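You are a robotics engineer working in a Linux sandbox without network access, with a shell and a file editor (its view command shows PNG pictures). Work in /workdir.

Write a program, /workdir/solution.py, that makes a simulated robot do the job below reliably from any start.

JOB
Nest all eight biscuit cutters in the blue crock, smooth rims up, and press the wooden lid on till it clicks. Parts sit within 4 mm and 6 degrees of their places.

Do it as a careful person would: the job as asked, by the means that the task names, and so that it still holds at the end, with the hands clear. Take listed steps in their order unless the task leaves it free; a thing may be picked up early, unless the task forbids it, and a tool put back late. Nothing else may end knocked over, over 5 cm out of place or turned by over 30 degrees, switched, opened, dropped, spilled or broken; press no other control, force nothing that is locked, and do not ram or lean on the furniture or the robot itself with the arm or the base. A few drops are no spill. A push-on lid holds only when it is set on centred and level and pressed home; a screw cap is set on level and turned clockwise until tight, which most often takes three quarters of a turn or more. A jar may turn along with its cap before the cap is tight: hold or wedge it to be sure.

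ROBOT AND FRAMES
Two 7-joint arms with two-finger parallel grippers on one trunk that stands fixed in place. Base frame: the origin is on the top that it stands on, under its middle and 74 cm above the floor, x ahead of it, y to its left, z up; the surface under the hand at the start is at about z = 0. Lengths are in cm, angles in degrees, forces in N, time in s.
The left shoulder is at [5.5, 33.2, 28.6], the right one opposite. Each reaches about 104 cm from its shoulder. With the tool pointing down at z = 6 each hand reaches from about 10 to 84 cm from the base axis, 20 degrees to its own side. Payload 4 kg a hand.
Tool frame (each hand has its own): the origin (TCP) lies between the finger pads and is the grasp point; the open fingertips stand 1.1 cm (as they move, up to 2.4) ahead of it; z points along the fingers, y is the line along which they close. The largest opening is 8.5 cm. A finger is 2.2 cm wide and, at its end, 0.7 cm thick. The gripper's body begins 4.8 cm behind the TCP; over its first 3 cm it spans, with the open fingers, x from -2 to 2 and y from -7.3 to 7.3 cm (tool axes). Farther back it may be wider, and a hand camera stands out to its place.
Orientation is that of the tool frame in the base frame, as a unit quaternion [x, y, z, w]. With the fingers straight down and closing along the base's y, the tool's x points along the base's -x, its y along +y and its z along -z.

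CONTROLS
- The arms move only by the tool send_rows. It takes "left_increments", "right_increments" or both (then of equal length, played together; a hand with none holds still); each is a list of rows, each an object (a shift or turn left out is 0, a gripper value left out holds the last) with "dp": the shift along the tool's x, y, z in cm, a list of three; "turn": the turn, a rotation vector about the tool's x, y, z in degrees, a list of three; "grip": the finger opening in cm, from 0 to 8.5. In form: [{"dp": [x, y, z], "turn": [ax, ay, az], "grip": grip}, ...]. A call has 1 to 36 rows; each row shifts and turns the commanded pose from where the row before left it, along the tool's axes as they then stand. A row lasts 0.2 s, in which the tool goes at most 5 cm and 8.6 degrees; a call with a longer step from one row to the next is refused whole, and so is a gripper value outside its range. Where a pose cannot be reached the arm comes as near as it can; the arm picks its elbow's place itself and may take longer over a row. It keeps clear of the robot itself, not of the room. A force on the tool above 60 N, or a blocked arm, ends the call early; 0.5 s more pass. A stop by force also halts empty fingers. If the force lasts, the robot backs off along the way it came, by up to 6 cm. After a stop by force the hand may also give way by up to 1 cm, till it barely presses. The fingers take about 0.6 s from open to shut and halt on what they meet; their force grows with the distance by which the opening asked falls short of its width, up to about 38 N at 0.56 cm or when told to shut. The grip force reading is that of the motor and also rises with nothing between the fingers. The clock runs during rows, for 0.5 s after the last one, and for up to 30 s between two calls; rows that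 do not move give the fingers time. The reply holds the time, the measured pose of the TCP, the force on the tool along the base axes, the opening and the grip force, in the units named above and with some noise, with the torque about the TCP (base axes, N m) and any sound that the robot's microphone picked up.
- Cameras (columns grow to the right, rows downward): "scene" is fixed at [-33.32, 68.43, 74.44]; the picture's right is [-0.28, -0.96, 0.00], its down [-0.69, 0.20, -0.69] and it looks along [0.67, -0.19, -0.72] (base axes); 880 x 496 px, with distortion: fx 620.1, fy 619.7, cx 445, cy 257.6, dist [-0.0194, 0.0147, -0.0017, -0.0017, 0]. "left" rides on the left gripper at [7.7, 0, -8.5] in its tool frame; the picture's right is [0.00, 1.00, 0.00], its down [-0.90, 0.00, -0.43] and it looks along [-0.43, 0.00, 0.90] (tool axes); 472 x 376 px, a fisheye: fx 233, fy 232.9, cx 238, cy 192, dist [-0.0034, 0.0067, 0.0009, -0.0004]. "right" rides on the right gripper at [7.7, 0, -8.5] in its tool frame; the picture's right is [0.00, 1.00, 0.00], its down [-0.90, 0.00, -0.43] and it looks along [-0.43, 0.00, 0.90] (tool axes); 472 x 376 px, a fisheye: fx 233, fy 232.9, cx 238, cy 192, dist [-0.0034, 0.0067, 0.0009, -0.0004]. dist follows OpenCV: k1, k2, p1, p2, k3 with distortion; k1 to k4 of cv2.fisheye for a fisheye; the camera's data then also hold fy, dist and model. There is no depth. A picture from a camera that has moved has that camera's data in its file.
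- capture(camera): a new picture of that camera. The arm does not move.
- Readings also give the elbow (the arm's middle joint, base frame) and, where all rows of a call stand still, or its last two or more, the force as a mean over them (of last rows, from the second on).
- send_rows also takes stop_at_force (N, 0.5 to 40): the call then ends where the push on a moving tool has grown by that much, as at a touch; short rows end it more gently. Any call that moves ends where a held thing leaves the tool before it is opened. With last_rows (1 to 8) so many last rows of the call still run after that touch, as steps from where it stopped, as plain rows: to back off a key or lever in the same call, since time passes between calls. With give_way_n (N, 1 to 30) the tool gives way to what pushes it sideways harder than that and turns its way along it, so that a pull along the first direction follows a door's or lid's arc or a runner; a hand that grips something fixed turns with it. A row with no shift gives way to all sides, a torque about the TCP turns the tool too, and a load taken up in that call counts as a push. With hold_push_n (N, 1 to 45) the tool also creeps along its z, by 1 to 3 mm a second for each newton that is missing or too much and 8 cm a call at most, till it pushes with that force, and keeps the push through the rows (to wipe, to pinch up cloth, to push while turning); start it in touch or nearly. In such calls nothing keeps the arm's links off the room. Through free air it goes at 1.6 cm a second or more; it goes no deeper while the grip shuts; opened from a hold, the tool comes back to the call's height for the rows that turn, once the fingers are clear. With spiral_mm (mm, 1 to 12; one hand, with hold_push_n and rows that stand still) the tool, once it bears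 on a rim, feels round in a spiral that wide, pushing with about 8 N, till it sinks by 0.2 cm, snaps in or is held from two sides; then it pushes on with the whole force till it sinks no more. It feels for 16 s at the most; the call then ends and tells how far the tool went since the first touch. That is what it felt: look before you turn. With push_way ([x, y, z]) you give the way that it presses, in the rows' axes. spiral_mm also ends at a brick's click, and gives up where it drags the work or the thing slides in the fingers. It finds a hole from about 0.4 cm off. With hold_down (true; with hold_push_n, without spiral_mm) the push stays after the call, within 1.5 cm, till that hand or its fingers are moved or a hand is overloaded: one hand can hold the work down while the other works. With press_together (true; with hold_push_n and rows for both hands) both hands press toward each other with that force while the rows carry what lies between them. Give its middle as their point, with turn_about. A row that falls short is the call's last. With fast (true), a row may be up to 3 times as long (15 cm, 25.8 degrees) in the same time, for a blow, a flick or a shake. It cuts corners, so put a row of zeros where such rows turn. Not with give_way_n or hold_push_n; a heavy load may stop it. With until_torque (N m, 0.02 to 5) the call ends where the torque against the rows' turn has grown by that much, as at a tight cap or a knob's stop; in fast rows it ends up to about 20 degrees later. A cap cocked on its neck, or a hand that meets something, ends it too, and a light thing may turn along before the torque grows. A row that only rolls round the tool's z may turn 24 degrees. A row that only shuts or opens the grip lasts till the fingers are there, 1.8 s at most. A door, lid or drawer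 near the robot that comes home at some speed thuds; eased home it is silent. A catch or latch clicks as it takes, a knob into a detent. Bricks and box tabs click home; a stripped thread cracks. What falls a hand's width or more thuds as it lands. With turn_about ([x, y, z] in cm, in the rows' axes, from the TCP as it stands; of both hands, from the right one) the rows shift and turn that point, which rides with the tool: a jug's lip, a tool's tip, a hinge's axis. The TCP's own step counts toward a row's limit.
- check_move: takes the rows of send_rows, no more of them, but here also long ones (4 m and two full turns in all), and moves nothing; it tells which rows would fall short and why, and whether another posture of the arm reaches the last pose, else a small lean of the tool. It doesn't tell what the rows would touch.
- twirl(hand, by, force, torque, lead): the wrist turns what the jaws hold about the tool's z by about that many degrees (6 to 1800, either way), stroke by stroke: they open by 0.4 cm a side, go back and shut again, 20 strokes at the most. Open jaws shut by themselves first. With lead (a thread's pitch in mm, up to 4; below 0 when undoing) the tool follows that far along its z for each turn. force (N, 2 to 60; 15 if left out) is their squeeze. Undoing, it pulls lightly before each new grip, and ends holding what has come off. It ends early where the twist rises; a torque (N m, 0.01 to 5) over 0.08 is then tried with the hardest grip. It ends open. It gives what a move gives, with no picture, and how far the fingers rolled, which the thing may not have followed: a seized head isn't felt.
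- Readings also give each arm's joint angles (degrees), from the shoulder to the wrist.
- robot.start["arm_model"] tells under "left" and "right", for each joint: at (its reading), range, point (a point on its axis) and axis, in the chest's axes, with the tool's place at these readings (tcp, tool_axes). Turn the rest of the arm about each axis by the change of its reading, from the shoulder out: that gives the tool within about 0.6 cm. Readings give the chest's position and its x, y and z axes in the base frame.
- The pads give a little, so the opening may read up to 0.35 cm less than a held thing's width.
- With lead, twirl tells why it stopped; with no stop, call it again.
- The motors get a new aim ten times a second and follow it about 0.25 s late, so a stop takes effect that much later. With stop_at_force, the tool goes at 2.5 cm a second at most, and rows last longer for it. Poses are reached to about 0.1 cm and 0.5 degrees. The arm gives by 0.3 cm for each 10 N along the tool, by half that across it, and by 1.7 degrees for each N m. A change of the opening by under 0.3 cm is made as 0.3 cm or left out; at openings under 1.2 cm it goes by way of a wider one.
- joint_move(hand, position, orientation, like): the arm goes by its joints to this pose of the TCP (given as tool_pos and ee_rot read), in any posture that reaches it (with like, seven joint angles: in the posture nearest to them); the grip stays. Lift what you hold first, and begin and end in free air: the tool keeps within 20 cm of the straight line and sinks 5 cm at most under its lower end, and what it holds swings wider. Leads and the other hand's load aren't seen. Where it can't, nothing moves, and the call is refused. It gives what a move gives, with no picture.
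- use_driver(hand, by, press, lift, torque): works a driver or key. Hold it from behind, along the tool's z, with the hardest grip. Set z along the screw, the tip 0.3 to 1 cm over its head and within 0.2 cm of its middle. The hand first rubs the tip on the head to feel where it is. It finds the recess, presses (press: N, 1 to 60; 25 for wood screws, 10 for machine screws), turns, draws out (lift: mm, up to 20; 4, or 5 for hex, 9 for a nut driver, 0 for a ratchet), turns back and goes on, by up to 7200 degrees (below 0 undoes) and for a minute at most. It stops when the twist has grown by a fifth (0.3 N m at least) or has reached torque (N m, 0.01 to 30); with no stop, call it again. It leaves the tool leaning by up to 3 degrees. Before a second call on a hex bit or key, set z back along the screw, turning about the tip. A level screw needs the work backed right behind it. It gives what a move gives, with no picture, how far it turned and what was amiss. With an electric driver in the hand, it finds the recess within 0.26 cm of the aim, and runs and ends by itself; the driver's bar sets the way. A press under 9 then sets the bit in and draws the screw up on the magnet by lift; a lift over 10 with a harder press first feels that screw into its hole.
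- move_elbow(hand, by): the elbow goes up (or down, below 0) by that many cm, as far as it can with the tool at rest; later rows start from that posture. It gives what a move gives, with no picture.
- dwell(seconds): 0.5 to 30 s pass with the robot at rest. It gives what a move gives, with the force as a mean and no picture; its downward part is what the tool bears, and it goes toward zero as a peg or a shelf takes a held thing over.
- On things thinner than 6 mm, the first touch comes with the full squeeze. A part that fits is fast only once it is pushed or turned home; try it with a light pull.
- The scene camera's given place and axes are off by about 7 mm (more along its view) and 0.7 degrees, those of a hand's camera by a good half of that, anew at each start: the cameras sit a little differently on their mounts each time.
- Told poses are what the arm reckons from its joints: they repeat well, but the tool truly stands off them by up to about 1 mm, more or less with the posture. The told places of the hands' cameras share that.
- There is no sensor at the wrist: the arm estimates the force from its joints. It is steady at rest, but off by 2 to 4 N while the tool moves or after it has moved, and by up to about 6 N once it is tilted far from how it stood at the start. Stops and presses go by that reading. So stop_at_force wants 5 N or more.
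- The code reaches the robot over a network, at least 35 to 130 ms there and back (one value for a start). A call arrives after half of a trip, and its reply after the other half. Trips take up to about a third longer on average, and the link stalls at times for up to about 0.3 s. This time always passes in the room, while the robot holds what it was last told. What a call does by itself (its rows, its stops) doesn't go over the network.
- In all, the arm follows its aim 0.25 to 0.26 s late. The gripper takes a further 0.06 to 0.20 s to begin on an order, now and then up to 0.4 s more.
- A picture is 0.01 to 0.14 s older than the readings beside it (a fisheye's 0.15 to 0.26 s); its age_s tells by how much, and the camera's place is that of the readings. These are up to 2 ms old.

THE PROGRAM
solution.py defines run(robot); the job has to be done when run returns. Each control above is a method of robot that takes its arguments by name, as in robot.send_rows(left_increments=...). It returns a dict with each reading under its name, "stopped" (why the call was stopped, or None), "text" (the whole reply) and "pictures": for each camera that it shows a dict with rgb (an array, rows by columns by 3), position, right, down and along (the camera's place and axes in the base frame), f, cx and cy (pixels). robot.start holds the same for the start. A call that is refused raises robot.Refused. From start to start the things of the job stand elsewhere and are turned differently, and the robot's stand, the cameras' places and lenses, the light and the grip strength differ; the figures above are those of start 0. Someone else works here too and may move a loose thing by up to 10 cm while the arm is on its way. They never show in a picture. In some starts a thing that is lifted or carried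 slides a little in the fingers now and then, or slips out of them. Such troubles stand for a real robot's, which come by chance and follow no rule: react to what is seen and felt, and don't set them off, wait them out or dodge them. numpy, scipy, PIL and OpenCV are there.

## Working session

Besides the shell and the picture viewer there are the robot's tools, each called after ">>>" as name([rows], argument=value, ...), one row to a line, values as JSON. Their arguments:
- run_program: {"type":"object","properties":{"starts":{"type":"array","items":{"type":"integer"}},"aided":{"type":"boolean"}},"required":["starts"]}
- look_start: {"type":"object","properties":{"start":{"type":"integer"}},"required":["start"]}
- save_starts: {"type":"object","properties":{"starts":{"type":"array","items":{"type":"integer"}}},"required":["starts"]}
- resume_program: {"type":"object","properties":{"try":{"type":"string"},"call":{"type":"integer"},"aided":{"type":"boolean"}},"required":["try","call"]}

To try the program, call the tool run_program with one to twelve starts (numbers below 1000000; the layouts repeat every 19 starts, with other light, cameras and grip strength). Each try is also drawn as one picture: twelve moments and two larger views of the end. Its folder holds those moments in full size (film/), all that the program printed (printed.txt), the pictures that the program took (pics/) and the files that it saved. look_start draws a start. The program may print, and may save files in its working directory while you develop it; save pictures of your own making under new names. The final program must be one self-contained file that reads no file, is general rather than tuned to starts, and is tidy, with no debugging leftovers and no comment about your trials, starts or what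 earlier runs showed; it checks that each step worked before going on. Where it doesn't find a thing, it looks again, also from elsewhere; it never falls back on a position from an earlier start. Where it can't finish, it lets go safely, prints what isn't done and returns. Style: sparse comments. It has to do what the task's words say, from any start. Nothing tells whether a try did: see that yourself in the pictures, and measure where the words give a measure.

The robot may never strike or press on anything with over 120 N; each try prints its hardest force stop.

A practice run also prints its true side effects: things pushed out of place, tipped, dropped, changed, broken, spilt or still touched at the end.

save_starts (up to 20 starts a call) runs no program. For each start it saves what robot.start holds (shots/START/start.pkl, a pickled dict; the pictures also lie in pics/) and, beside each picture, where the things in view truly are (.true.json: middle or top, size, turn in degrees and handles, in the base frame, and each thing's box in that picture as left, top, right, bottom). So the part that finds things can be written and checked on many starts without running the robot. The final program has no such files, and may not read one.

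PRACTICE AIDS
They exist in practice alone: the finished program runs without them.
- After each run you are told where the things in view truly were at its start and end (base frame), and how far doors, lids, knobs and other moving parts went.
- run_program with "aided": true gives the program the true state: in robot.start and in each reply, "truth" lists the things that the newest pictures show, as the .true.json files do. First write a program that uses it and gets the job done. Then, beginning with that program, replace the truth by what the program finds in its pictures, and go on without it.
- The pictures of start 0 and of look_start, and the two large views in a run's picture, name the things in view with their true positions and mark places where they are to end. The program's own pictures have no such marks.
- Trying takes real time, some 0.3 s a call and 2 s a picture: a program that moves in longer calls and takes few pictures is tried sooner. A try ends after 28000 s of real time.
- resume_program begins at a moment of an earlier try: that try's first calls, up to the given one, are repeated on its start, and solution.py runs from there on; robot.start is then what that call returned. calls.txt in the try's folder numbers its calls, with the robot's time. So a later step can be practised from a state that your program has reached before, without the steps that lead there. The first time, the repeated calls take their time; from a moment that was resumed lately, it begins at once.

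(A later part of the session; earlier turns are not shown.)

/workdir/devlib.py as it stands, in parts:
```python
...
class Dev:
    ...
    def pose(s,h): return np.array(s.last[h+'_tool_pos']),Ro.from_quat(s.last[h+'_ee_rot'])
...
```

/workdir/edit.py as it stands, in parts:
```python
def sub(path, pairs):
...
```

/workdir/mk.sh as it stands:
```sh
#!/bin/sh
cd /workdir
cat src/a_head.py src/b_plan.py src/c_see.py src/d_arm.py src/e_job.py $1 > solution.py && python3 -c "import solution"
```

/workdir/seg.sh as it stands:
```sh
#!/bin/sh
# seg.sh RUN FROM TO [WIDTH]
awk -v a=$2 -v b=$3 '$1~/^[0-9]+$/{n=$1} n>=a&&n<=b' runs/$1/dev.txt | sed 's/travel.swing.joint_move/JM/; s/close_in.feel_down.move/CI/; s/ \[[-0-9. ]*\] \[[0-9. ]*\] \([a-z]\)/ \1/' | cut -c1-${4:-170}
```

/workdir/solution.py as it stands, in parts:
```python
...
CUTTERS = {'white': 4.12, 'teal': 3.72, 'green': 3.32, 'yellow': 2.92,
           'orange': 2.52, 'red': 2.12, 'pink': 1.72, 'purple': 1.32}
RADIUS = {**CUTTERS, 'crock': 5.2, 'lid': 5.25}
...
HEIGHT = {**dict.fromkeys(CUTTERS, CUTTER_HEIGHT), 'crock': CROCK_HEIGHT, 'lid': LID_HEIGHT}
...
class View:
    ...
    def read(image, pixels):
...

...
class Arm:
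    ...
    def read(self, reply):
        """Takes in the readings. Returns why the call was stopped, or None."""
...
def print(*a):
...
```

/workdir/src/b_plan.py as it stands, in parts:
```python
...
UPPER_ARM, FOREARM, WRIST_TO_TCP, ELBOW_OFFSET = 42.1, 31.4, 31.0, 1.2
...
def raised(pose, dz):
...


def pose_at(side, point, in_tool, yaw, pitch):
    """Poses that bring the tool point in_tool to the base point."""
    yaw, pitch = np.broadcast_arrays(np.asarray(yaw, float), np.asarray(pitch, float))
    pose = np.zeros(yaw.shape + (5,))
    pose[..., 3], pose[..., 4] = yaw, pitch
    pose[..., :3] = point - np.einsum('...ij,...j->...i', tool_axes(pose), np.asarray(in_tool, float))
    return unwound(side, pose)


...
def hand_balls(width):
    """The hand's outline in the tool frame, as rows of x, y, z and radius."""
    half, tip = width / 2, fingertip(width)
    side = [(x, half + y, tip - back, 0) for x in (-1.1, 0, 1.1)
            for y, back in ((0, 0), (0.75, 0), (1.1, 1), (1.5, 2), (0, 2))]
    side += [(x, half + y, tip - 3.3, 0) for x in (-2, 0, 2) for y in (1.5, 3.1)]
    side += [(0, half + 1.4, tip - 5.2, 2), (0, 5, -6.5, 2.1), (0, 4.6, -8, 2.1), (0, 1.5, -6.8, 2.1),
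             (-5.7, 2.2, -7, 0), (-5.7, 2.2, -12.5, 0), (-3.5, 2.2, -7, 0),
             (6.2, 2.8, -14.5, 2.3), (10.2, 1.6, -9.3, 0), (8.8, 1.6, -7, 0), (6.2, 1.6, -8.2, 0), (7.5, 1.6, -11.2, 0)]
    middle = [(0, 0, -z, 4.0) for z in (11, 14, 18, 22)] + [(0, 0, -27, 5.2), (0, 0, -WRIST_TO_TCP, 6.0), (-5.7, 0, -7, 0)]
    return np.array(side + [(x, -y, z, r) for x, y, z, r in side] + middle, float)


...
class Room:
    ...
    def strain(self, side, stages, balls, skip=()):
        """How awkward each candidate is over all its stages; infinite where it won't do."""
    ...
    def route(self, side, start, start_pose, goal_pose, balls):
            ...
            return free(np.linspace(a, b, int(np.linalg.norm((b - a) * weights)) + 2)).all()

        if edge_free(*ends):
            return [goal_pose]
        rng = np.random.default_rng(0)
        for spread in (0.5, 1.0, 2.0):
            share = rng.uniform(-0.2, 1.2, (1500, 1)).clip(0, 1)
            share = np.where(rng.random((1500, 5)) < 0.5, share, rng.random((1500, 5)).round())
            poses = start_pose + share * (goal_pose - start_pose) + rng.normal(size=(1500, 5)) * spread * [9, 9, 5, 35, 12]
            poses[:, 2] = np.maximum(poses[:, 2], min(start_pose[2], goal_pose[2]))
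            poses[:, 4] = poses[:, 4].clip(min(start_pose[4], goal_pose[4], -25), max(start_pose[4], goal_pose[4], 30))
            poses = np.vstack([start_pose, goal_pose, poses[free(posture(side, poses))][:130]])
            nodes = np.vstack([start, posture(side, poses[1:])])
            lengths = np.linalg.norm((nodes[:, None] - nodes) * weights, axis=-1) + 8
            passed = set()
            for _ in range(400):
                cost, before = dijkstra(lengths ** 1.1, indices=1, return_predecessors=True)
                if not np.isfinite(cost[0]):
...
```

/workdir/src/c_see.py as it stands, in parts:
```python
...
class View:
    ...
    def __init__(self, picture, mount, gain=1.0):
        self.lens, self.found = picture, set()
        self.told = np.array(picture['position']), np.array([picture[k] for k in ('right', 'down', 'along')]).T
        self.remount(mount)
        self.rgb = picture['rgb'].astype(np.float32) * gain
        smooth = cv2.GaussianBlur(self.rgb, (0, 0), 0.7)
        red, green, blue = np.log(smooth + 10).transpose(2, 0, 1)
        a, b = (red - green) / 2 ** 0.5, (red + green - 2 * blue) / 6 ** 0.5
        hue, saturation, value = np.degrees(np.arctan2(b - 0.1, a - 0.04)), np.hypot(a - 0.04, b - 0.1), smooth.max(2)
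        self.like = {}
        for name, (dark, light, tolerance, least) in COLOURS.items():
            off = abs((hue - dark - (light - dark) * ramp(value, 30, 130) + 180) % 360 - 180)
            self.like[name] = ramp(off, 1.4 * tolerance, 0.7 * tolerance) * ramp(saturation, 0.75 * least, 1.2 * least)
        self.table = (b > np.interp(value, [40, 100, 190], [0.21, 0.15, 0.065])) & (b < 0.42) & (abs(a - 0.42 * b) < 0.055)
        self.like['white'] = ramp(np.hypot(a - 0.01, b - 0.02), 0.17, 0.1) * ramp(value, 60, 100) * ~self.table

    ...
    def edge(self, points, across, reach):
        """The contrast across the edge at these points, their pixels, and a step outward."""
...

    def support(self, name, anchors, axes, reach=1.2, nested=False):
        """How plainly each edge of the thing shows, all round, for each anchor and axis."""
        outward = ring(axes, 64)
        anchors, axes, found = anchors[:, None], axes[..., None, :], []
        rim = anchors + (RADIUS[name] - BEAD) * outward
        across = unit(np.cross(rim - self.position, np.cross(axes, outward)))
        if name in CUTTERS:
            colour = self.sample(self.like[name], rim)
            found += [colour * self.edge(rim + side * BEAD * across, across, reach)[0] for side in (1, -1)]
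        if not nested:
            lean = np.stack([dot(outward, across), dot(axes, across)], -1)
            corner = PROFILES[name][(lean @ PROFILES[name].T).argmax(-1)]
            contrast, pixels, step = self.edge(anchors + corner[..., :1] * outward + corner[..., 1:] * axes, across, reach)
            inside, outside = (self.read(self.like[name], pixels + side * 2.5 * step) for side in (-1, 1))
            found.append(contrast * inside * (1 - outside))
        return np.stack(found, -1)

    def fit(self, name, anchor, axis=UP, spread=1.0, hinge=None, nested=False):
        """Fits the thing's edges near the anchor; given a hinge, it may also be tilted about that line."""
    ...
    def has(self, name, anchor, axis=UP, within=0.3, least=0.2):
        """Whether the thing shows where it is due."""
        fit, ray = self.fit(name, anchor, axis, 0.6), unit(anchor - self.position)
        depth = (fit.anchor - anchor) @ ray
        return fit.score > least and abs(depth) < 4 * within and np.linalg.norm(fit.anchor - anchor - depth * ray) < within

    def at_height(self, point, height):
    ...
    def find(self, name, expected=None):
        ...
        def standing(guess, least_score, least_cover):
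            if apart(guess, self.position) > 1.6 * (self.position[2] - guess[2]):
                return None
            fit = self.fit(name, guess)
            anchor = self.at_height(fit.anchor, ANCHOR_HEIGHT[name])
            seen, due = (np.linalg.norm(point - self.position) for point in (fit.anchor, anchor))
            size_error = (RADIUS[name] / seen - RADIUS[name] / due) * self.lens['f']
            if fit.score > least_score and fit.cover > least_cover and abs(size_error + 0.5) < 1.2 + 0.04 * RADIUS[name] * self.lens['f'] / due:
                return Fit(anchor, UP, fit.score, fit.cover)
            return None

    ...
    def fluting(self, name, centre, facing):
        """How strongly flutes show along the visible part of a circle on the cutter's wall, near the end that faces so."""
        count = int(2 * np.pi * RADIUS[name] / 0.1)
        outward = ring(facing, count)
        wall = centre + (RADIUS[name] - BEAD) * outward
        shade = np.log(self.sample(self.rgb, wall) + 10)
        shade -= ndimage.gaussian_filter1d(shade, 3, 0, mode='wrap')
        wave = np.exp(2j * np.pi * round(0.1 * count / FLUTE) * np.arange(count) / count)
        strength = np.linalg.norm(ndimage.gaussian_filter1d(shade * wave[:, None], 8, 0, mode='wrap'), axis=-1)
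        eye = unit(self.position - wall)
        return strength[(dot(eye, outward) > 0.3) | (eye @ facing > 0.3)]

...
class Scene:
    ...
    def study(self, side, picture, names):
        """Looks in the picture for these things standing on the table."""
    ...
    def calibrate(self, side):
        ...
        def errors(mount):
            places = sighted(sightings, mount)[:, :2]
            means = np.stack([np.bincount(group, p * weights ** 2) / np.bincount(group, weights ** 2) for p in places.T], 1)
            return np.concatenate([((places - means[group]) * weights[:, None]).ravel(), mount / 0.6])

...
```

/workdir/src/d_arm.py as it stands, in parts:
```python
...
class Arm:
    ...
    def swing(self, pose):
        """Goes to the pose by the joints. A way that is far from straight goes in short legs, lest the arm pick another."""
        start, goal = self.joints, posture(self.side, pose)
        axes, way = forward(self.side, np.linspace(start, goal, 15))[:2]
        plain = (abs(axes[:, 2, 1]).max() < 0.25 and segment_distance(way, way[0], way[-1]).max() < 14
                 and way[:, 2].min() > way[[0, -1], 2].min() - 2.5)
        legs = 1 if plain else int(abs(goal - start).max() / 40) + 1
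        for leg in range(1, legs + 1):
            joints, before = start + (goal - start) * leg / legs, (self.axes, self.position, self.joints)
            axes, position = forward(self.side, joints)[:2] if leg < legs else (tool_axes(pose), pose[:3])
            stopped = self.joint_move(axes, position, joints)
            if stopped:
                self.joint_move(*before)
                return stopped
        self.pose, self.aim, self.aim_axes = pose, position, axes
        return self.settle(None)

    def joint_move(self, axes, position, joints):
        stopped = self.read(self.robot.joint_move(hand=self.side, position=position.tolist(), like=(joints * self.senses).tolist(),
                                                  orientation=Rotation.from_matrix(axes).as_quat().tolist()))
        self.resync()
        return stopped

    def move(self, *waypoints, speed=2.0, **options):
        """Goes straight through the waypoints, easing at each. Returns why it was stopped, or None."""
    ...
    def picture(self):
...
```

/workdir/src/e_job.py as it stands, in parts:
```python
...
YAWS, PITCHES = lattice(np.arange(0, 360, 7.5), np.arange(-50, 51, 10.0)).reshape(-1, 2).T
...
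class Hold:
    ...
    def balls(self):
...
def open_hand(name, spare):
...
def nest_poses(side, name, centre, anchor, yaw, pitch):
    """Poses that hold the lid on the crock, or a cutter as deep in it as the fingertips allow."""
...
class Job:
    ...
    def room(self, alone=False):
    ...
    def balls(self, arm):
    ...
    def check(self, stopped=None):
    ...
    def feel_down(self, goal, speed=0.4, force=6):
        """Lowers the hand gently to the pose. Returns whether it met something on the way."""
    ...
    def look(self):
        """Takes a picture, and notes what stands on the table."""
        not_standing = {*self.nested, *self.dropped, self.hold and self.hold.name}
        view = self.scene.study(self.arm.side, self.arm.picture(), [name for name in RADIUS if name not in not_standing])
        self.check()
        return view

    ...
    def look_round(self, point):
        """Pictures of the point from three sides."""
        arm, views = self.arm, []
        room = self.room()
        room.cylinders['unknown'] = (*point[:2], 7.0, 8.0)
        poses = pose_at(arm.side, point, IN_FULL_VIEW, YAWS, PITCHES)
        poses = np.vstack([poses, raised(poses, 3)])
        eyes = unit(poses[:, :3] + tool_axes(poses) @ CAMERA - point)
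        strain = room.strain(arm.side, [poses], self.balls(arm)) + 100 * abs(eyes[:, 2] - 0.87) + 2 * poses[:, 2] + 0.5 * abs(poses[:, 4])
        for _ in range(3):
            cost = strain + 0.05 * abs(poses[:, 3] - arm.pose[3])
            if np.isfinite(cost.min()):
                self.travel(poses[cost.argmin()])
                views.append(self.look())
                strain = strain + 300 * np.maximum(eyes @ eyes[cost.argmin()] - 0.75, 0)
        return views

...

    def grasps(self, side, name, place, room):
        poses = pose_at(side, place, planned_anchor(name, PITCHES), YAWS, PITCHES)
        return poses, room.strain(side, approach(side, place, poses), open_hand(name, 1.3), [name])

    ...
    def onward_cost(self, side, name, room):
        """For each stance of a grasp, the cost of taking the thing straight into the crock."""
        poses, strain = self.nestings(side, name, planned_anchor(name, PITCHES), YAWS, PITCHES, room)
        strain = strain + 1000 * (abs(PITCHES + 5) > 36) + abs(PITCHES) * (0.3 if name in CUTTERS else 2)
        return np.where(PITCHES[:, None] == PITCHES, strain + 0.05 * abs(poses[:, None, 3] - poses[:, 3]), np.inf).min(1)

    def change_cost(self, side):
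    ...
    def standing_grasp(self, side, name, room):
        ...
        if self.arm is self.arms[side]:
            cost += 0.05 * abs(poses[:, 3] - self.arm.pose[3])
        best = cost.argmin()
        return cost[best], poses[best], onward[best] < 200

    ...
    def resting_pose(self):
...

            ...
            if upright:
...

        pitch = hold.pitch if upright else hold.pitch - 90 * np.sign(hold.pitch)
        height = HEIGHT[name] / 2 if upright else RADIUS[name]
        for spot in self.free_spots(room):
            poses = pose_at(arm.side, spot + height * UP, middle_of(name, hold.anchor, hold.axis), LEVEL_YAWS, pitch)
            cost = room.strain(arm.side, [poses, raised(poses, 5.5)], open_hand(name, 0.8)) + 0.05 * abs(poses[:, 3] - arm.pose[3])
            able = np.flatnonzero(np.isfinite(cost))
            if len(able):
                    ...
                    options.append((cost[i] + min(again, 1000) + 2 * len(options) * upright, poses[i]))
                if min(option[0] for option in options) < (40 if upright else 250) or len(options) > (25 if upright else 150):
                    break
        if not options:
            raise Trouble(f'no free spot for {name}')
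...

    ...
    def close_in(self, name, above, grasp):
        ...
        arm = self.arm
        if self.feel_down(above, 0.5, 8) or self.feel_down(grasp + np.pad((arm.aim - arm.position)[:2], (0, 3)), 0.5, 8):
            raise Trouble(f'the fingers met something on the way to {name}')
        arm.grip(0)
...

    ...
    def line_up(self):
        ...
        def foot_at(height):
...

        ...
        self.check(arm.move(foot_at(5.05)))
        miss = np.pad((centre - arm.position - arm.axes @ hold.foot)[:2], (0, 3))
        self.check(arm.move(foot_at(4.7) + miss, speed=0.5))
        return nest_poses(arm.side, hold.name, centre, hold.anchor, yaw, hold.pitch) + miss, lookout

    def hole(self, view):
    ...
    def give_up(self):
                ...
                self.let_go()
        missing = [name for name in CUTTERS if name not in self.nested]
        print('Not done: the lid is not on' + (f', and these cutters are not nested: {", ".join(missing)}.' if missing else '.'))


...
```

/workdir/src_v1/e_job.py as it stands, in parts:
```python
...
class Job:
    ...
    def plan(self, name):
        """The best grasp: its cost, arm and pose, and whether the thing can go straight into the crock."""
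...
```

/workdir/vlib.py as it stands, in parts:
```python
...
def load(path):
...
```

```bash
cd /workdir; cat dev_log.py; cat ev.py; python3 ev.py 017 2>&1 | tail -80
```

```text
import pickle,time,sys,traceback,builtins
np.set_printoptions(precision=2,suppress=True,linewidth=220)
def _key(n): return 'crock' if 'crock' in n else 'lid' if 'wooden lid' in n else n.split()[0] if 'cutter' in n else n
def L(*a):
    builtins.print(*a,file=REC.f,flush=True)
def print(*a):
    L('>>>',*a); builtins.print(len(REC.log)-1,*a)
class Rec:
    def __init__(s,robot):
        s.f=open('dev.txt','w'); s.r=robot; s.start=robot.start; s.Refused=robot.Refused; s.log=[('start',{},robot.start)]; s.truth={}; s.upd(robot.start); s.t=time.process_time(); s.last=None
    def upd(s,res):
        s.fresh=set()
        for t in res.get('truth',[]):
            k=_key(t['name']); o=s.truth.get(k); s.truth[k]=t; s.fresh.add(k)
    def __getattr__(s,name):
        f=getattr(s.r,name)
        def g(**kw):
            fr=sys._getframe(1); st=[]
            while fr and fr.f_code.co_name not in('work','run'):
                st.append(fr.f_code.co_name); fr=fr.f_back
            tag='/'.join(x for x in st[::-1] if x not in('step','send','picture','g','wrapped'))
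            cpu=time.process_time()-s.t
            try: res=f(**kw)
            except s.Refused as e:
                print('REFUSED',name,tag,e); raise
            s.upd(res); s.t=time.process_time()
            a=JOB.arms[kw.get('hand') or kw.get('camera') or ('left' if 'left_increments' in kw else 'right' if 'right_increments' in kw else JOB.arm.side)]
            H=JOB.hold
            s.log.append((name+':'+tag,kw,{**res,'mount':JOB.scene.mounts[a.side].copy(),'gain':JOB.scene.gains[a.side],'hold':H and dict(vars(H)),'nested':list(JOB.nested)}))
            if name not in('capture','dwell'):
                h=a.side; p=np.array(res[h+'_tool_pos']); R=Rotation.from_quat(res[h+'_ee_rot']).as_matrix(); ex=''
                if H and H.name in s.fresh:
                    t=s.truth[H.name]; ex=f"| {H.name} {(np.array(t['centre'])-p)@R-middle_of(H.name,H.anchor,H.axis)} t{t['tilt']}"
                L(f'{len(s.log)-1:3d} {res["clock"]:6.1f} {h[0]} {tag:28s}',p,'ph %.0f'%np.degrees(np.arctan2(R[2,0],-R[2,2])),np.array(res[h+'_joint angles']).round().astype(int),'w',res[h+'_width'],'F',res[h+'_wrist_force'],ex,res.get('heard',''),(res['stopped'] or '')[:110],'cpu %.1f'%cpu if cpu>2 else '')
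            return res
        return g
    def save(s): pickle.dump(s.log,open('log.pkl','wb'))
def tr(n):
    t=REC.truth.get(n)
    return None if t is None else np.array(t['centre'])
_study=Scene.study
def wrapped(self,side,picture,names,*a,**k):
    view=_study(self,side,picture,names,*a,**k); found=view.found
    L('      see',len(REC.log)-1,self.mounts[side],self.walls,' '.join(f'{n}{(self.place(n)-tr(n))[:2] if tr(n) is not None else self.place(n)[:2].round(1)}' for n in found))
    return view
Scene.study=wrapped
_fs=Job.follow_slide
def _follow(self,view):
    a,h=self.arm,self.hold; before=h.anchor.copy(); t=tr(h.name)
    f=view.fit(h.name,view.position+view.axes@h.seen,a.axes@h.axis,1.2); raw=(f.anchor-view.position-view.axes@h.seen)@a.axes
    try: return _fs(self,view)
    finally: L('      HELD',h.name,'raw',raw,'s%.2f'%f.score,'SLID' if (h.anchor!=before).any() else '','left',None if t is None else (t+[0,0,ANCHOR_HEIGHT[h.name]-HEIGHT[h.name]/2]-a.position)@a.axes-h.anchor,REC.truth.get(h.name,{}).get('tilt'))
Job.follow_slide=_follow
_in=Job.nested_rim
def _in_nest(self,view,name):
    f=_in(self,view,name); c=self.scene.place('crock')
    if c is None or name=='lid' or 'crock' not in view.found: return f
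    g=view.fit(name,np.array([*c[:2],4.12]),spread=0.6,nested=True)
    L('      NEST',name,f is not None,(view.at_height(g.anchor,4.12)-c)[:2],'z %.2f s %.2f c %.2f'%(g.anchor[2],g.score,g.cover),'true',None if tr(name) is None else tr(name)-tr('crock'))
    return f
Job.nested_rim=_in_nest
_loc=locate
def locate(name,views,patch):
    f=_loc(name,views,patch); t=REC.truth.get(name)
    L('      LOCATE',name,patch,f and (middle_of(name,f.anchor,f.axis),f.axis,round(f.cover,2)),'true',t and (t['centre'],t['tilt']))
    return f
def run(robot):
    global REC,JOB
    REC=Rec(robot)
    try:
        JOB=Job(REC); JOB.work()
    finally: REC.save()
import pickle,sys,glob,numpy as np
from scipy.spatial.transform import Rotation
np.set_printoptions(precision=2,suppress=True,linewidth=200)
def key(n): return 'crock' if 'crock' in n else 'lid' if 'wooden lid' in n else n.split()[0] if 'cutter' in n else None
for run in sorted(glob.glob(f'runs/{sys.argv[1]}*')):
    log=pickle.load(open(run+'/log.pkl','rb')); T={}; rel=None; held=None; print('==',run,len(log)); tcp=None
    for i,(n,k,r) in enumerate(log):
        side=k.get('hand') or k.get('camera') or ('left' if 'left_increments' in k else 'right' if 'right_increments' in k else None)
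        H=r.get('hold'); h=H['name'] if H else None
        if h!=held: rel=None
        if side and side+'_tool_pos' in r: tcp=np.array(r[side+'_tool_pos']); R=Rotation.from_quat(r[side+'_ee_rot']).as_matrix()
        for t in r.get('truth',[]):
            m=key(t['name'])
            if not m: continue
            c=np.array(t['centre'])
            if m==h and tcp is not None and not n.startswith(('capture','dwell')):
                q=(c-tcp)@R
                if rel is not None and (np.linalg.norm(q-rel[0])>0.22 or abs(t['tilt']-rel[1])>1): print('  slide',i,n,m,q-rel[0],'tilt',t['tilt'],'w',r[side+'_width'])
                rel=q,t['tilt']
            elif m!=h and m in T and T[m][2]!='held' and np.linalg.norm(c-T[m][0])>0.5: print('  moved',T[m][1],i,n,m,T[m][0],c,'tilt',t['tilt'],'tcp',tcp)
            T[m]=c,i,'held' if m==h or (m in T and T[m][2]=='held' and not n.startswith('capture')) else ''
        held=h
  slide 179 send_rows:line_up/grip orange [-0.79 -3.68  4.52] tilt 90 w 5.62
  slide 206 joint_move:set_down/travel/swing/joint_move orange [-0.07  0.07 -0.03] tilt 80 w 5.02
  slide 207 joint_move:set_down/travel/swing/joint_move orange [-0.04 -0.04  0.07] tilt 58 w 5.02
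  slide 208 joint_move:set_down/travel/swing/joint_move orange [-0.09  0.01 -0.11] tilt 30 w 5.02
  slide 209 joint_move:set_down/travel/swing/joint_move orange [-0.02 -0.07 -0.  ] tilt 3 w 5.02
  slide 210 joint_move:set_down/travel/swing/joint_move orange [-0.07  0.03  0.04] tilt 0 w 5.02
  moved 266 267 send_rows:pick/close_in/feel_down/move red [33.7 21.2  1.6] [39.5 24.   1.6] tilt 0 tcp [33.54 21.12  6.2 ]
  slide 290 send_rows:line_up/grip red [-0.1  -0.    5.46] tilt 0 w 4.9
== runs/017_start13 613
  slide 101 joint_move:line_up/line_up/travel/swing/joint_move green [-6.17  0.51  8.53] tilt 0 w 1.51
  slide 102 joint_move:line_up/line_up/travel/swing/joint_move green [-2.87 -0.39 -6.02] tilt 0 w 0.0
  slide 218 joint_move:line_up/travel/swing/joint_move red [-0.02 -0.05 -0.02] tilt 4 w 4.24
  slide 219 send_rows:line_up/grip red [4.71 1.77 3.87] tilt 89 w 4.83
  slide 276 joint_move:set_down/travel/swing/joint_move red [ 0.11  0.07 -0.01] tilt 86 w 4.2
  slide 277 joint_move:set_down/travel/swing/joint_move red [ 0.02 -0.08 -0.03] tilt 71 w 4.2
  slide 278 joint_move:set_down/travel/swing/joint_move red [ 0.04  0.12 -0.  ] tilt 51 w 4.2
  slide 279 joint_move:set_down/travel/swing/joint_move red [-0.06  0.04 -0.01] tilt 27 w 4.2
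  slide 280 joint_move:set_down/travel/swing/joint_move red [-0.11 -0.    0.02] tilt 4 w 4.2
  slide 281 joint_move:set_down/travel/swing/joint_move red [ 0.05  0.01 -0.  ] tilt 0 w 4.2
  slide 343 send_rows:pick/lift/move pink [ 6.63 -0.89  2.28] tilt 87 w 0.0
  slide 402 joint_move:set_down/travel/swing/joint_move pink [ 0.03 -0.    0.03] tilt 79 w 3.4
  slide 403 joint_move:set_down/travel/swing/joint_move pink [ 0.01  0.03 -0.05] tilt 57 w 3.4
  slide 404 joint_move:set_down/travel/swing/joint_move pink [0.06 0.05 0.04] tilt 30 w 3.4
  slide 405 joint_move:set_down/travel/swing/joint_move pink [-0.08  0.08  0.02] tilt 1 w 3.4
  slide 469 joint_move:line_up/travel/swing/joint_move purple [-0.01  0.01 -0.02] tilt 2 w 2.56
  slide 470 send_rows:line_up/grip purple [ 1.05 -0.03  6.41] tilt 0 w 3.19
  slide 530 send_rows:pick/lift/move lid [0.15 0.46 5.53] tilt 0 w 0.0
  slide 562 joint_move:line_up/travel/swing/joint_move lid [ 0.06  0.05 -0.06] tilt 2 w 2.48
  slide 563 send_rows:line_up/grip lid [-0.8  -0.04  6.51] tilt 0 w 3.04
== runs/017_start14 497
  slide 60 joint_move:line_up/travel/swing/joint_move teal [ 0.02 -0.09 -0.07] tilt 4 w 7.44
  slide 61 send_rows:line_up/grip teal [ 2.51 -2.27  5.05] tilt 90 w 8.04
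  slide 63 send_rows:line_up/grip teal [0.34 0.47 0.17] tilt 90 w 0.0
  slide 119 joint_move:set_down/travel/swing/joint_move teal [-0.04 -0.13 -0.12] tilt 41 w 7.44
  slide 120 joint_move:set_down/travel/swing/joint_move teal [-0.02 -0.15 -0.13] tilt 0 w 7.44
  slide 211 joint_move:line_up/travel/swing/joint_move yellow [ 0.01 -0.07 -0.05] tilt 4 w 5.84
  slide 212 send_rows:line_up/grip yellow [0.38 0.06 2.11] tilt 8 w 6.44
  slide 236 joint_move:set_down/travel/swing/joint_move yellow [-0.04 -0.07  0.01] tilt 2 w 5.84
  slide 239 send_rows:set_down/feel_down/move yellow [ 0.03  0.01 -0.02] tilt 0 w 5.84
  slide 299 joint_move:line_up/travel/swing/joint_move orange [ 0.02 -0.   -0.01] tilt 4 w 5.04
  slide 300 send_rows:line_up/grip orange [-0.74 -0.51  3.28] tilt 34 w 5.64
  slide 324 joint_move:set_down/travel/swing/joint_move orange [0.04 0.07 0.03] tilt 40 w 5.0
  slide 325 joint_move:set_down/travel/swing/joint_move orange [-0.01 -0.01  0.04] tilt 44 w 5.0
  slide 326 joint_move:set_down/travel/swing/joint_move orange [-0.09  0.06  0.02] tilt 42 w 5.0
  slide 327 joint_move:set_down/travel/swing/joint_move orange [ 0.05 -0.05 -0.02] tilt 34 w 5.0
  slide 328 joint_move:set_down/travel/swing/joint_move orange [-0.06  0.02  0.08] tilt 18 w 5.0
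  slide 329 joint_move:set_down/travel/swing/joint_move orange [ 0.02 -0.09 -0.09] tilt 1 w 5.0
== runs/017_start17 474
  slide 33 send_rows:line_up/grip white [-2.01  1.35  2.47] tilt 46 w 8.53
  moved 34 35 send_rows:line_up/grip crock [37.7 20.2  2.2] [39.2 18.6  2.2] tilt 0 tcp [37.56 21.91  9.75]
  slide 35 send_rows:line_up/grip white [ 1.41  2.63 -0.94] tilt 8 w 0.29
  slide 66 joint_move:line_up/travel/swing/joint_move teal [-0.12  0.01  0.01] tilt 3 w 7.44
  slide 67 send_rows:line_up/grip teal [-0.45  1.21  3.  ] tilt 42 w 8.11
  moved 68 69 send_rows:line_up/grip crock [39.2 18.6  2.2] [40.3 17.6  2.2] tilt 0 tcp [38.52 19.71  9.87]
  moved 68 69 send_rows:line_up/grip white [39.2 18.5  2.6] [40.2 17.7  2.6] tilt 0 tcp [38.52 19.71  9.87]
  slide 69 send_rows:line_up/grip teal [ 0.62  2.32 -1.74] tilt 4 w 0.39
  slide 93 joint_move:set_down/travel/swing/joint_move teal [-0.03 -0.07 -0.01] tilt 24 w 7.49
  slide 94 joint_move:set_down/travel/swing/joint_move teal [ 0.    0.03 -0.02] tilt 5 w 7.49
  slide 97 send_rows:set_down/feel_down/move teal [0.06 0.04 0.07] tilt 3 w 7.49
  slide 240 send_rows:pick/lift/move red [0.01 0.05 4.2 ] tilt 0 w 4.16
  slide 241 joint_move:line_up/line_up/travel/swing/joint_move red [ 0.   -0.    1.38] tilt 0 w 0.0
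  slide 331 send_rows:line_up/grip purple [-6.24  4.03  6.6 ] tilt 180 w 3.25
  slide 360 joint_move:set_down/travel/swing/joint_move purple [0.08 0.01 0.03] tilt 152 w 2.55
  slide 361 joint_move:set_down/travel/swing/joint_move purple [-0.03  0.06 -0.01] tilt 110 w 2.55
  slide 362 joint_move:set_down/travel/swing/joint_move purple [ 0.03  0.01 -0.06] tilt 90 w 2.55
  slide 389 joint_move:set_down/travel/swing/joint_move purple [ 0.07  0.05 -0.01] tilt 87 w 2.55
  slide 390 joint_move:set_down/travel/swing/joint_move purple [-0.12 -0.03  0.01] tilt 74 w 2.55
  slide 391 joint_move:set_down/travel/swing/joint_move purple [-0.   -0.01  0.02] tilt 53 w 2.55
  slide 392 joint_move:set_down/travel/swing/joint_move purple [-0.03  0.01  0.02] tilt 28 w 2.55
  slide 393 joint_move:set_down/travel/swing/joint_move purple [-0.   -0.06 -0.04] tilt 1 w 2.55
== runs/017_start2 426
  slide 56 joint_move:line_up/travel/swing/joint_move teal [ 0.02 -0.04 -0.07] tilt 3 w 7.4
  slide 57 send_rows:line_up/grip teal [ 0.11 -0.27  3.27] tilt 25 w 8.0
  moved 58 59 send_rows:line_up/grip crock [43.7 26.5  2.2] [45.3 25.5  2.2] tilt 0 tcp [43.61 27.1   9.72]
  moved 58 59 send_rows:line_up/grip white [43.7 26.5  2.6] [45.4 25.4  2.6] tilt 0 tcp [43.61 27.1   9.72]
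  slide 59 send_rows:line_up/grip teal [-0.01 -2.03  2.19] tilt 0 w 0.0
  slide 243 send_rows:line_up/grip pink [-2.8  -0.07  4.75] tilt 0 w 4.0
  slide 350 send_rows:line_up/grip lid [-0.17  0.08  2.4 ] tilt 8 w 3.12
  slide 374 joint_move:set_down/travel/swing/joint_move lid [ 0.03 -0.05  0.07] tilt 2 w 2.45
  slide 377 send_rows:set_down/feel_down/move lid [0.06 0.04 0.01] tilt 0 w 2.45
```

```bash
cd /workdir; ./seg.sh 017_start13 88 112; echo ......; ./seg.sh 017_start13 333 348; echo ......;  ./seg.sh 017_start13 520 535
```

```text
 88  162.7 l pick/JM [38.48 22.23  7.19] ph 20 [  0  32  -1 121 -30  38 136] w 7.92 F [-0.9, -0.4, -1.1]    
      see 90 purple[-0.13  0.03] lid[-0.05  0.02] green[-0.11 -0.05]
 91  166.5 l pick/move                    [35.37 14.54  7.25] ph 20 [ 10  31  -5 125 -34  32 127] w 7.92 F [2.1, 0.4, -0.9]    
      see 93 purple[-0.11  0.05] green[-0.1 -0. ]
 94  169.9 l pick/CI [35.32 14.53  5.87] ph 20 [  9  33  -7 125 -35  30 129] w 7.92 F [-1.0, -0.3, 0.0]    
 95  171.9 l pick/CI [35.35 14.55  3.69] ph 20 [  9  36  -7 126 -38  26 133] w 7.92 F [2.3, -0.4, 0.7]    
 96  173.6 l pick/close_in/grip           [35.39 14.57  3.7 ] ph 20 [  9  36  -7 126 -38  26 133] w 6.64 F [0.7, -0.5, 0.3]    
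      see 98 purple[-0.14  0.07]
 99  176.9 l pick/lift/move               [35.48 14.48  6.79] ph 20 [ 11  32  -5 125 -35  32 128] w 6.64 F [0.5, 0.0, -1.5] | green [-0.07 -0.09 -0.04] t0   
100  178.3 l pick/lift/move               [35.37 14.55  9.2 ] ph 20 [ 12  28  -4 124 -32  36 125] w 6.64 F [-0.5, 0.3, -1.5] | green [-0.1  -0.08 -0.04] t0   
101  180.8 l line_up/line_up/JM [38.34 17.59 13.51] ph 15 [ 12  20  -2 121 -22  39 100] w 1.51 F [-0.1, -0.2, 0.7] | green [-6.27  0.43  8.49] t0 thud stopped (left hand)
102  182.9 l line_up/line_up/JM [35.38 14.52  9.13] ph 20 [ 12  28  -3 124 -33  36 126] w 0.0 F [0.0, 0.7, 0.3] | green [-9.14  0.04  2.47] t0   
>>> Trying again: green slipped out of the fingers
103  184.4 l back_off/grip                [35.39 14.54  9.13] ph 20 [ 12  28  -3 124 -33  36 126] w 0.8 F [0.1, 0.6, 0.3]    
104  186.0 l back_off/move                [35.45 14.55 11.08] ph 20 [ 13  25  -2 122 -31  40 122] w 0.8 F [-0.2, -0.3, -1.1]    
105  187.4 l search/grip                  [35.4  14.55 11.04] ph 20 [ 13  25  -2 122 -31  40 122] w 8.53 F [-0.3, -0.6, -1.1]    
106  190.1 l search/look_over/JM [35.36 19.48 20.06] ph 0 [ 24  10   0 117   0  53  90] w 8.53 F [-0.8, 0.9, 0.1]    
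      see 108 lid[-0.05  0.02] pink[ 0.14 -0.19] crock[ 0.16 -0.14] purple[-0.09  0.04] orange[ 0.03 -0.03] red[ 0.02 -0.07]
      NEST green False [-0.14  2.59] z 5.33 s 0.00 c 0.00 true [  4.5 -20.   -0.6]
109  193.7 l search/examine/look_round/JM [38.23 21.93 12.17] ph -10 [ 29  21   1 122  15  39  73] w 8.53 F [-0.7, 1.0, -0.6]    
      see 111 lid[-0.1   0.08] orange[-0.05  0.04]
112  200.1 l search/examine/look_round/JM [37.94 21.81 12.2 ] ph -10 [ 19  26   1 113  -3  51  -8] w 8.53 F [0.2, -0.1, -0.4]    
      see 114 crock[ 0.06 -0.19] orange[-0.02 -0.07]
......
334  549.6 l pick/move                    [12.16 47.45  7.75] ph -30 [-53  31  -1 133  11  46   6] w 4.81 F [-0.3, -1.4, 0.2]    
      see 336 pink[ 0.02 -0.1 ]
337  552.7 l pick/CI [12.13 47.47  6.46] ph -30 [-53  33   0 134  11  43   5] w 4.81 F [0.3, -0.1, 0.7]    
338  554.8 l pick/CI [12.16 47.51  4.27] ph -30 [-52  37   0 134  12  39   4] w 4.81 F [0.5, -0.9, 0.9]    
339  556.5 l pick/close_in/grip           [12.17 47.52  4.28] ph -30 [-52  37   0 134  12  39   4] w 3.36 F [0.4, -0.9, 1.0]    
      see 341 [-0.41  0.17  0.27 -0.04 -0.16  0.  ] [74.15 65.65] 
342  559.3 l pick/lift/move               [12.18 47.51  7.22] ph -30 [-53  32   0 133  11  45   6] w 3.36 F [-0.2, -0.9, 0.3] | pink [ 0.04 -0.06 -0.09] t0   
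343  561.0 l pick/lift/move               [12.16 47.53  9.72] ph -30 [-53  27   0 132  10  50   7] w 0.0 F [0.5, -0.4, -0.7] | pink [ 6.66 -0.95  2.19] t87  stopped in ro
>>> Trying again: pink slipped out of the fingers
344  562.5 l back_off/grip                [12.15 47.51  9.71] ph -30 [-53  27   0 132  10  50   7] w 0.8 F [0.5, -0.5, -0.7]    
345  564.0 l back_off/move                [12.16 47.49 10.99] ph -30 [-53  25  -1 132  10  53   7] w 0.8 F [0.4, -0.8, -0.8]    
346  565.6 l search/grip                  [12.16 47.51 11.03] ph -30 [-53  25  -1 132  10  53   8] w 8.53 F [0.0, -0.7, -0.7]    
347  568.3 l search/look_over/JM [13.51 47.83 13.31] ph -19 [-52  17   1 133   7  53 -27] w 8.53 F [0.5, 0.3, -0.1]    
348  570.9 l search/look_over/JM [14.9  48.01 15.56] ph -4 [-49   8   4 134   4  52 -62] w 8.53 F [0.8, 1.3, -0.6]    
......
521  850.6 l pick/move                    [49.97 17.4   7.61] ph 0 [  19   38   -1  100    1   42 -140] w 3.8 F [1.4, -0.2, -0.7]    
      see 523 lid[-0.07  0.05]
524  853.4 l pick/CI [49.95 17.33  6.67] ph 0 [  19   39   -1  101    1   41 -140] w 3.8 F [1.2, 0.9, 0.7]    
525  855.6 l pick/CI [49.99 17.32  4.13] ph 0 [  19   41   -1  102    1   37 -140] w 3.8 F [2.4, 1.2, 0.9]    
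526  856.8 l pick/close_in/grip           [50.01 17.32  4.16] ph 0 [  19   41   -1  102    1   37 -140] w 2.48 F [2.3, 1.3, 1.6]    
      see 528 [-0.41  0.17  0.26 -0.05 -0.15  0.01] [74.15 65.65] 
529  859.7 l pick/lift/move               [49.96 17.37  7.1 ] ph 0 [  19   38    0  101    1   41 -140] w 2.48 F [2.4, 1.3, 0.7] | lid [-0.02  0.04 -0.06] t0   
530  861.3 l pick/lift/move               [50.03 17.29  9.63] ph 0 [  18   36   -2   99    2   45 -141] w 0.0 F [0.9, 1.7, -1.0] | lid [0.13 0.51 5.47] t0  stopped in row
>>> Trying again: lid slipped out of the fingers
531  862.5 l back_off/grip                [50.01 17.3   9.6 ] ph 0 [  18   36   -2   99    2   45 -141] w 0.8 F [0.9, 1.7, -1.1]    
532  864.0 l back_off/move                [49.98 17.28 10.98] ph 0 [  18   34   -2   98    2   47 -141] w 0.8 F [0.5, 1.1, -1.0]    
533  865.4 l search/grip                  [50.   17.27 11.08] ph 0 [  18   34   -2   98    2   47 -141] w 8.53 F [0.3, 1.0, -0.7]    
534  867.1 l search/look_over/JM [50.04 12.28 19.98] ph -0 [  26   29    2   88   -1   63 -134] w 8.53 F [1.0, 1.2, 0.8]    
      see 536 [-0.41  0.17  0.26 -0.05 -0.15  0.01] [74.15 65.65] 
```

```bash
cd /workdir; ./mk.sh; python3 -m pyflakes solution.py 2>&1 | head; awk 'length>120{print FILENAME":"FNR": "length}' src/*.py; python3 - <<'E'
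import ast,re,collections
src=open('solution.py').read()
t=ast.parse(src)
names=set()
for n in ast.walk(t):
    if isinstance(n,(ast.FunctionDef,ast.ClassDef)): names.add(n.name)
    if isinstance(n,ast.Name) and isinstance(n.ctx,ast.Store): names.add(n.id)
    if isinstance(n,ast.Attribute) and isinstance(n.ctx,ast.Store): names.add(n.attr)
    if isinstance(n,ast.arg): names.add(n.arg)
    if isinstance(n,ast.alias): names.add(n.asname or n.name)
for n in sorted(names):
    if len(re.findall(r'\b'+re.escape(n)+r'\b',src))<2: print('unused',n)
import json,glob
tl=collections.Counter()
for f in glob.glob('shots/*/pics/*scene.true.json')+glob.glob('shots/*/*scene.true.json'):
    d=json.load(open(f))
    d=d if isinstance(d,list) else d.get('things',d)
    for x in d:
        if 'cutter' in x['name'] or 'lid' in x['name'] or 'crock' in x['name']: tl[(x['name'],x.get('tilt'))]+=1
print(tl)
E
wc solution.py; cat edit.py
```

```text
python3.13: No module named pyflakes
src/b_plan.py:96: 123
src/b_plan.py:177: 123
src/c_see.py:34: 123
src/c_see.py:84: 123
src/c_see.py:115: 123
src/c_see.py:145: 144
src/c_see.py:188: 123
src/c_see.py:361: 124
src/d_arm.py:37: 124
src/d_arm.py:54: 131
src/e_job.py:164: 121
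src/e_job.py:229: 138
src/e_job.py:304: 121
src/e_job.py:356: 131
src/e_job.py:362: 126
src/e_job.py:420: 121
src/e_job.py:585: 129
unused run
Counter({('stoneware crock', 0): 19, ('white biscuit cutter', 0): 19, ('teal biscuit cutter', 0): 19, ('green biscuit cutter', 0): 19, ('yellow biscuit cutter', 0): 19, ('orange biscuit cutter', 0): 19, ('red biscuit cutter', 0): 19, ('pink biscuit cutter', 0): 19, ('purple biscuit cutter', 0): 19, ('wooden lid', 0): 19})
 1323  7629 65729 solution.py
def sub(path, pairs):
    s=open(path).read()
    for a,b in pairs:
        if isinstance(a,tuple):
            i=s.index(a[0]); j=s.index(a[1],i); s=s[:i]+b+s[j:]
        else:
            assert s.count(a)==1,(path,a,s.count(a)); s=s.replace(a,b)
    open(path,'w').write(s)
```

```bash
cd /workdir; cp -r src src_v2a; python3 - <<'E'
from edit import sub
sub('src/b_plan.py',[
("""             (6.2, 2.8, -14.5, 2.3), (10.2, 1.6, -9.3, 0), (8.8, 1.6, -7, 0), (6.2, 1.6, -8.2, 0), (7.5, 1.6, -11.2, 0)]
    middle = [(0, 0, -z, 4.0) for z in (11, 14, 18, 22)] + [(0, 0, -27, 5.2), (0, 0, -WRIST_TO_TCP, 6.0), (-5.7, 0, -7, 0)]
""","""             (6.2, 2.8, -14.5, 2.3), (10.2, 1.6, -9.3, 0), (8.8, 1.6, -7, 0), (6.2, 1.6, -8.2, 0), (7.5, 1.6, -11.2, 0)]
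    middle = [(0, 0, -z, 4.0) for z in (11, 14, 18, 22)]
    middle += [(0, 0, -27, 5.2), (0, 0, -WRIST_TO_TCP, 6.0), (-5.7, 0, -7, 0)]
"""),
("""            poses = start_pose + share * (goal_pose - start_pose) + rng.normal(size=(1500, 5)) * spread * [9, 9, 5, 35, 12]
""","""            scatter = rng.normal(size=(1500, 5)) * spread * [9, 9, 5, 35, 12]
            poses = start_pose + share * (goal_pose - start_pose) + scatter
"""),
])
sub('src/c_see.py',[
("""        self.table = (b > np.interp(value, [40, 100, 190], [0.21, 0.15, 0.065])) & (b < 0.42) & (abs(a - 0.42 * b) < 0.055)
""","""        palest = np.interp(value, [40, 100, 190], [0.21, 0.15, 0.065])
        self.table = (b > palest) & (b < 0.42) & (abs(a - 0.42 * b) < 0.055)
"""),
("""            contrast, pixels, step = self.edge(anchors + corner[..., :1] * outward + corner[..., 1:] * axes, across, reach)
""","""            silhouette = anchors + corner[..., :1] * outward + corner[..., 1:] * axes
            contrast, pixels, step = self.edge(silhouette, across, reach)
"""),
("""        return fit.score > least and abs(depth) < 4 * within and np.linalg.norm(fit.anchor - anchor - depth * ray) < within
""","""        aside = np.linalg.norm(fit.anchor - anchor - depth * ray)
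        return fit.score > least and abs(depth) < 4 * within and aside < within
"""),
("""            seen, due = (np.linalg.norm(point - self.position) for point in (fit.anchor, anchor))
            size_error = (RADIUS[name] / seen - RADIUS[name] / due) * self.lens['f']
            if fit.score > least_score and fit.cover > least_cover and abs(size_error + 0.5) < 1.2 + 0.04 * RADIUS[name] * self.lens['f'] / due:
""","""            seen, due = (RADIUS[name] * self.lens['f'] / np.linalg.norm(point - self.position)
                         for point in (fit.anchor, anchor))
            if fit.score > least_score and fit.cover > least_cover and abs(seen - due + 0.5) < 1.2 + 0.04 * due:
"""),
('''        """How strongly flutes show along the visible part of a circle on the cutter's wall, near the end that faces so."""
''','''        """How strongly flutes show along a circle on the cutter's wall, near the end that faces so."""
'''),
("""            means = np.stack([np.bincount(group, p * weights ** 2) / np.bincount(group, weights ** 2) for p in places.T], 1)
""","""            sums = np.stack([np.bincount(group, column * weights ** 2) for column in places.T], 1)
            means = sums / np.bincount(group, weights ** 2)[:, None]
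"""),
])
sub('src/d_arm.py',[
('''        """Goes to the pose by the joints. A way that is far from straight goes in short legs, lest the arm pick another."""
''','''        """Goes to the pose by the joints; in short legs if the way is far from straight, so the arm keeps to it."""
'''),
("""        stopped = self.read(self.robot.joint_move(hand=self.side, position=position.tolist(), like=(joints * self.senses).tolist(),
                                                  orientation=Rotation.from_matrix(axes).as_quat().tolist()))
""","""        stopped = self.read(self.robot.joint_move(
            hand=self.side, position=position.tolist(), orientation=Rotation.from_matrix(axes).as_quat().tolist(),
            like=(joints * self.senses).tolist()))
"""),
])
sub('src/e_job.py',[
("""        not_standing = {*self.nested, *self.dropped, self.hold and self.hold.name}
        view = self.scene.study(self.arm.side, self.arm.picture(), [name for name in RADIUS if name not in not_standing])
""","""        left_out = {*self.nested, *self.dropped, self.hold and self.hold.name}
        view = self.scene.study(self.arm.side, self.arm.picture(), [name for name in RADIUS if name not in left_out])
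"""),
("""        strain = room.strain(arm.side, [poses], self.balls(arm)) + 100 * abs(eyes[:, 2] - 0.87) + 2 * poses[:, 2] + 0.5 * abs(poses[:, 4])
""","""        strain = room.strain(arm.side, [poses], self.balls(arm))
        strain += 100 * abs(eyes[:, 2] - 0.87) + 2 * poses[:, 2] + 0.5 * abs(poses[:, 4])
"""),
("""        return np.where(PITCHES[:, None] == PITCHES, strain + 0.05 * abs(poses[:, None, 3] - poses[:, 3]), np.inf).min(1)
""","""        turning = 0.05 * abs(poses[:, None, 3] - poses[:, 3])
        return np.where(PITCHES[:, None] == PITCHES, strain + turning, np.inf).min(1)
"""),
("""            cost = room.strain(arm.side, [poses, raised(poses, 5.5)], open_hand(name, 0.8)) + 0.05 * abs(poses[:, 3] - arm.pose[3])
""","""            cost = room.strain(arm.side, [poses, raised(poses, 5.5)], open_hand(name, 0.8)) + self.turning(poses)
"""),
("""                if min(option[0] for option in options) < (40 if upright else 250) or len(options) > (25 if upright else 150):
                    break
""","""                if min(option[0] for option in options) < good_enough or len(options) > most_options:
                    break
"""),
("""        height = HEIGHT[name] / 2 if upright else RADIUS[name]
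""","""        height, good_enough, most_options = (HEIGHT[name] / 2, 40, 25) if upright else (RADIUS[name], 250, 150)
"""),
("""        if self.feel_down(above, 0.5, 8) or self.feel_down(grasp + np.pad((arm.aim - arm.position)[:2], (0, 3)), 0.5, 8):
""","""        if self.feel_down(above, 0.5, 8) or self.feel_down(shifted(grasp, arm.aim - arm.position), 0.5, 8):
"""),
("""        miss = np.pad((centre - arm.position - arm.axes @ hold.foot)[:2], (0, 3))
        self.check(arm.move(foot_at(4.7) + miss, speed=0.5))
        return nest_poses(arm.side, hold.name, centre, hold.anchor, yaw, hold.pitch) + miss, lookout
""","""        miss = centre - arm.position - arm.axes @ hold.foot
        self.check(arm.move(shifted(foot_at(4.7), miss), speed=0.5))
        return shifted(nest_poses(arm.side, hold.name, centre, hold.anchor, yaw, hold.pitch), miss), lookout
"""),
("""        missing = [name for name in CUTTERS if name not in self.nested]
        print('Not done: the lid is not on' + (f', and these cutters are not nested: {", ".join(missing)}.' if missing else '.'))
""","""        missing = ', '.join(name for name in CUTTERS if name not in self.nested)
        print('Not done: the lid is not on' + (f', and these cutters are not nested: {missing}.' if missing else '.'))
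"""),
("""            cost = strain + 0.05 * abs(poses[:, 3] - arm.pose[3])
            if np.isfinite(cost.min()):
""","""            cost = strain + self.turning(poses)
            if np.isfinite(cost.min()):
"""),
("""        cost = strain + 0.05 * abs(poses[:, 3] - arm.pose[3])
        if not np.isfinite(cost.min()):
""","""        cost = strain + self.turning(poses)
        if not np.isfinite(cost.min()):
"""),
("""            cost += 0.05 * abs(poses[:, 3] - self.arm.pose[3])
""","""            cost += self.turning(poses)
"""),
("""    def grasps(self, side, name, place, room):
""","""    def turning(self, poses):
        return 0.05 * abs(poses[:, 3] - self.arm.pose[3])

    def grasps(self, side, name, place, room):
"""),
])
sub('src/b_plan.py',[
("""def pose_at(side""","""def shifted(pose, by):
    \"\"\"The pose, shifted in plan.\"\"\"
    return pose + np.array([*by[:2], 0, 0, 0])


def pose_at(side"""),
])
E
./mk.sh; awk 'length>120{print FILENAME":"FNR": "length}' src/*.py; diff -r src_v2a src | grep -c '^[<>]'; python3 -m pycodestyle --version 2>&1 | head -1; grep -n '#' solution.py
```

```text
75
python3.13: No module named pycodestyle
54:# ---------------------------------------------------------------- arm geometry
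55:# A pose is (x, y, z, yaw, pitch): the fingers always close along a level line.
171:    clutter: np.ndarray  # the distance to it from each cell of the map
259:# ---------------------------------------------------------------- seeing
260:# A thing's anchor is the centre of its plainest circle.
263:# hue in shade and in light, hue tolerance and least saturation, in a picture balanced on the table's colour
269:# the corners of each thing's section, as radius and height over the anchor
653:# ---------------------------------------------------------------- moving one arm
749:# ---------------------------------------------------------------- the job
755:# points in the tool frame
766:    anchor: np.ndarray  # in the tool frame
767:    pitch: float  # of the tool when the thing is upright
768:    direct: bool = False  # whether it can go straight into the crock
769:    seen: np.ndarray = None  # the anchor as the hand's camera sees it
858:    # ------------------------------------------------------------ getting about
905:    # ------------------------------------------------------------ looking
1027:        # Depth shows poorly in a small rim, and worse in one that faces away from the camera.
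1036:    # ------------------------------------------------------------ planning
1119:    # ------------------------------------------------------------ handling
1276:    # ------------------------------------------------------------ the whole
```

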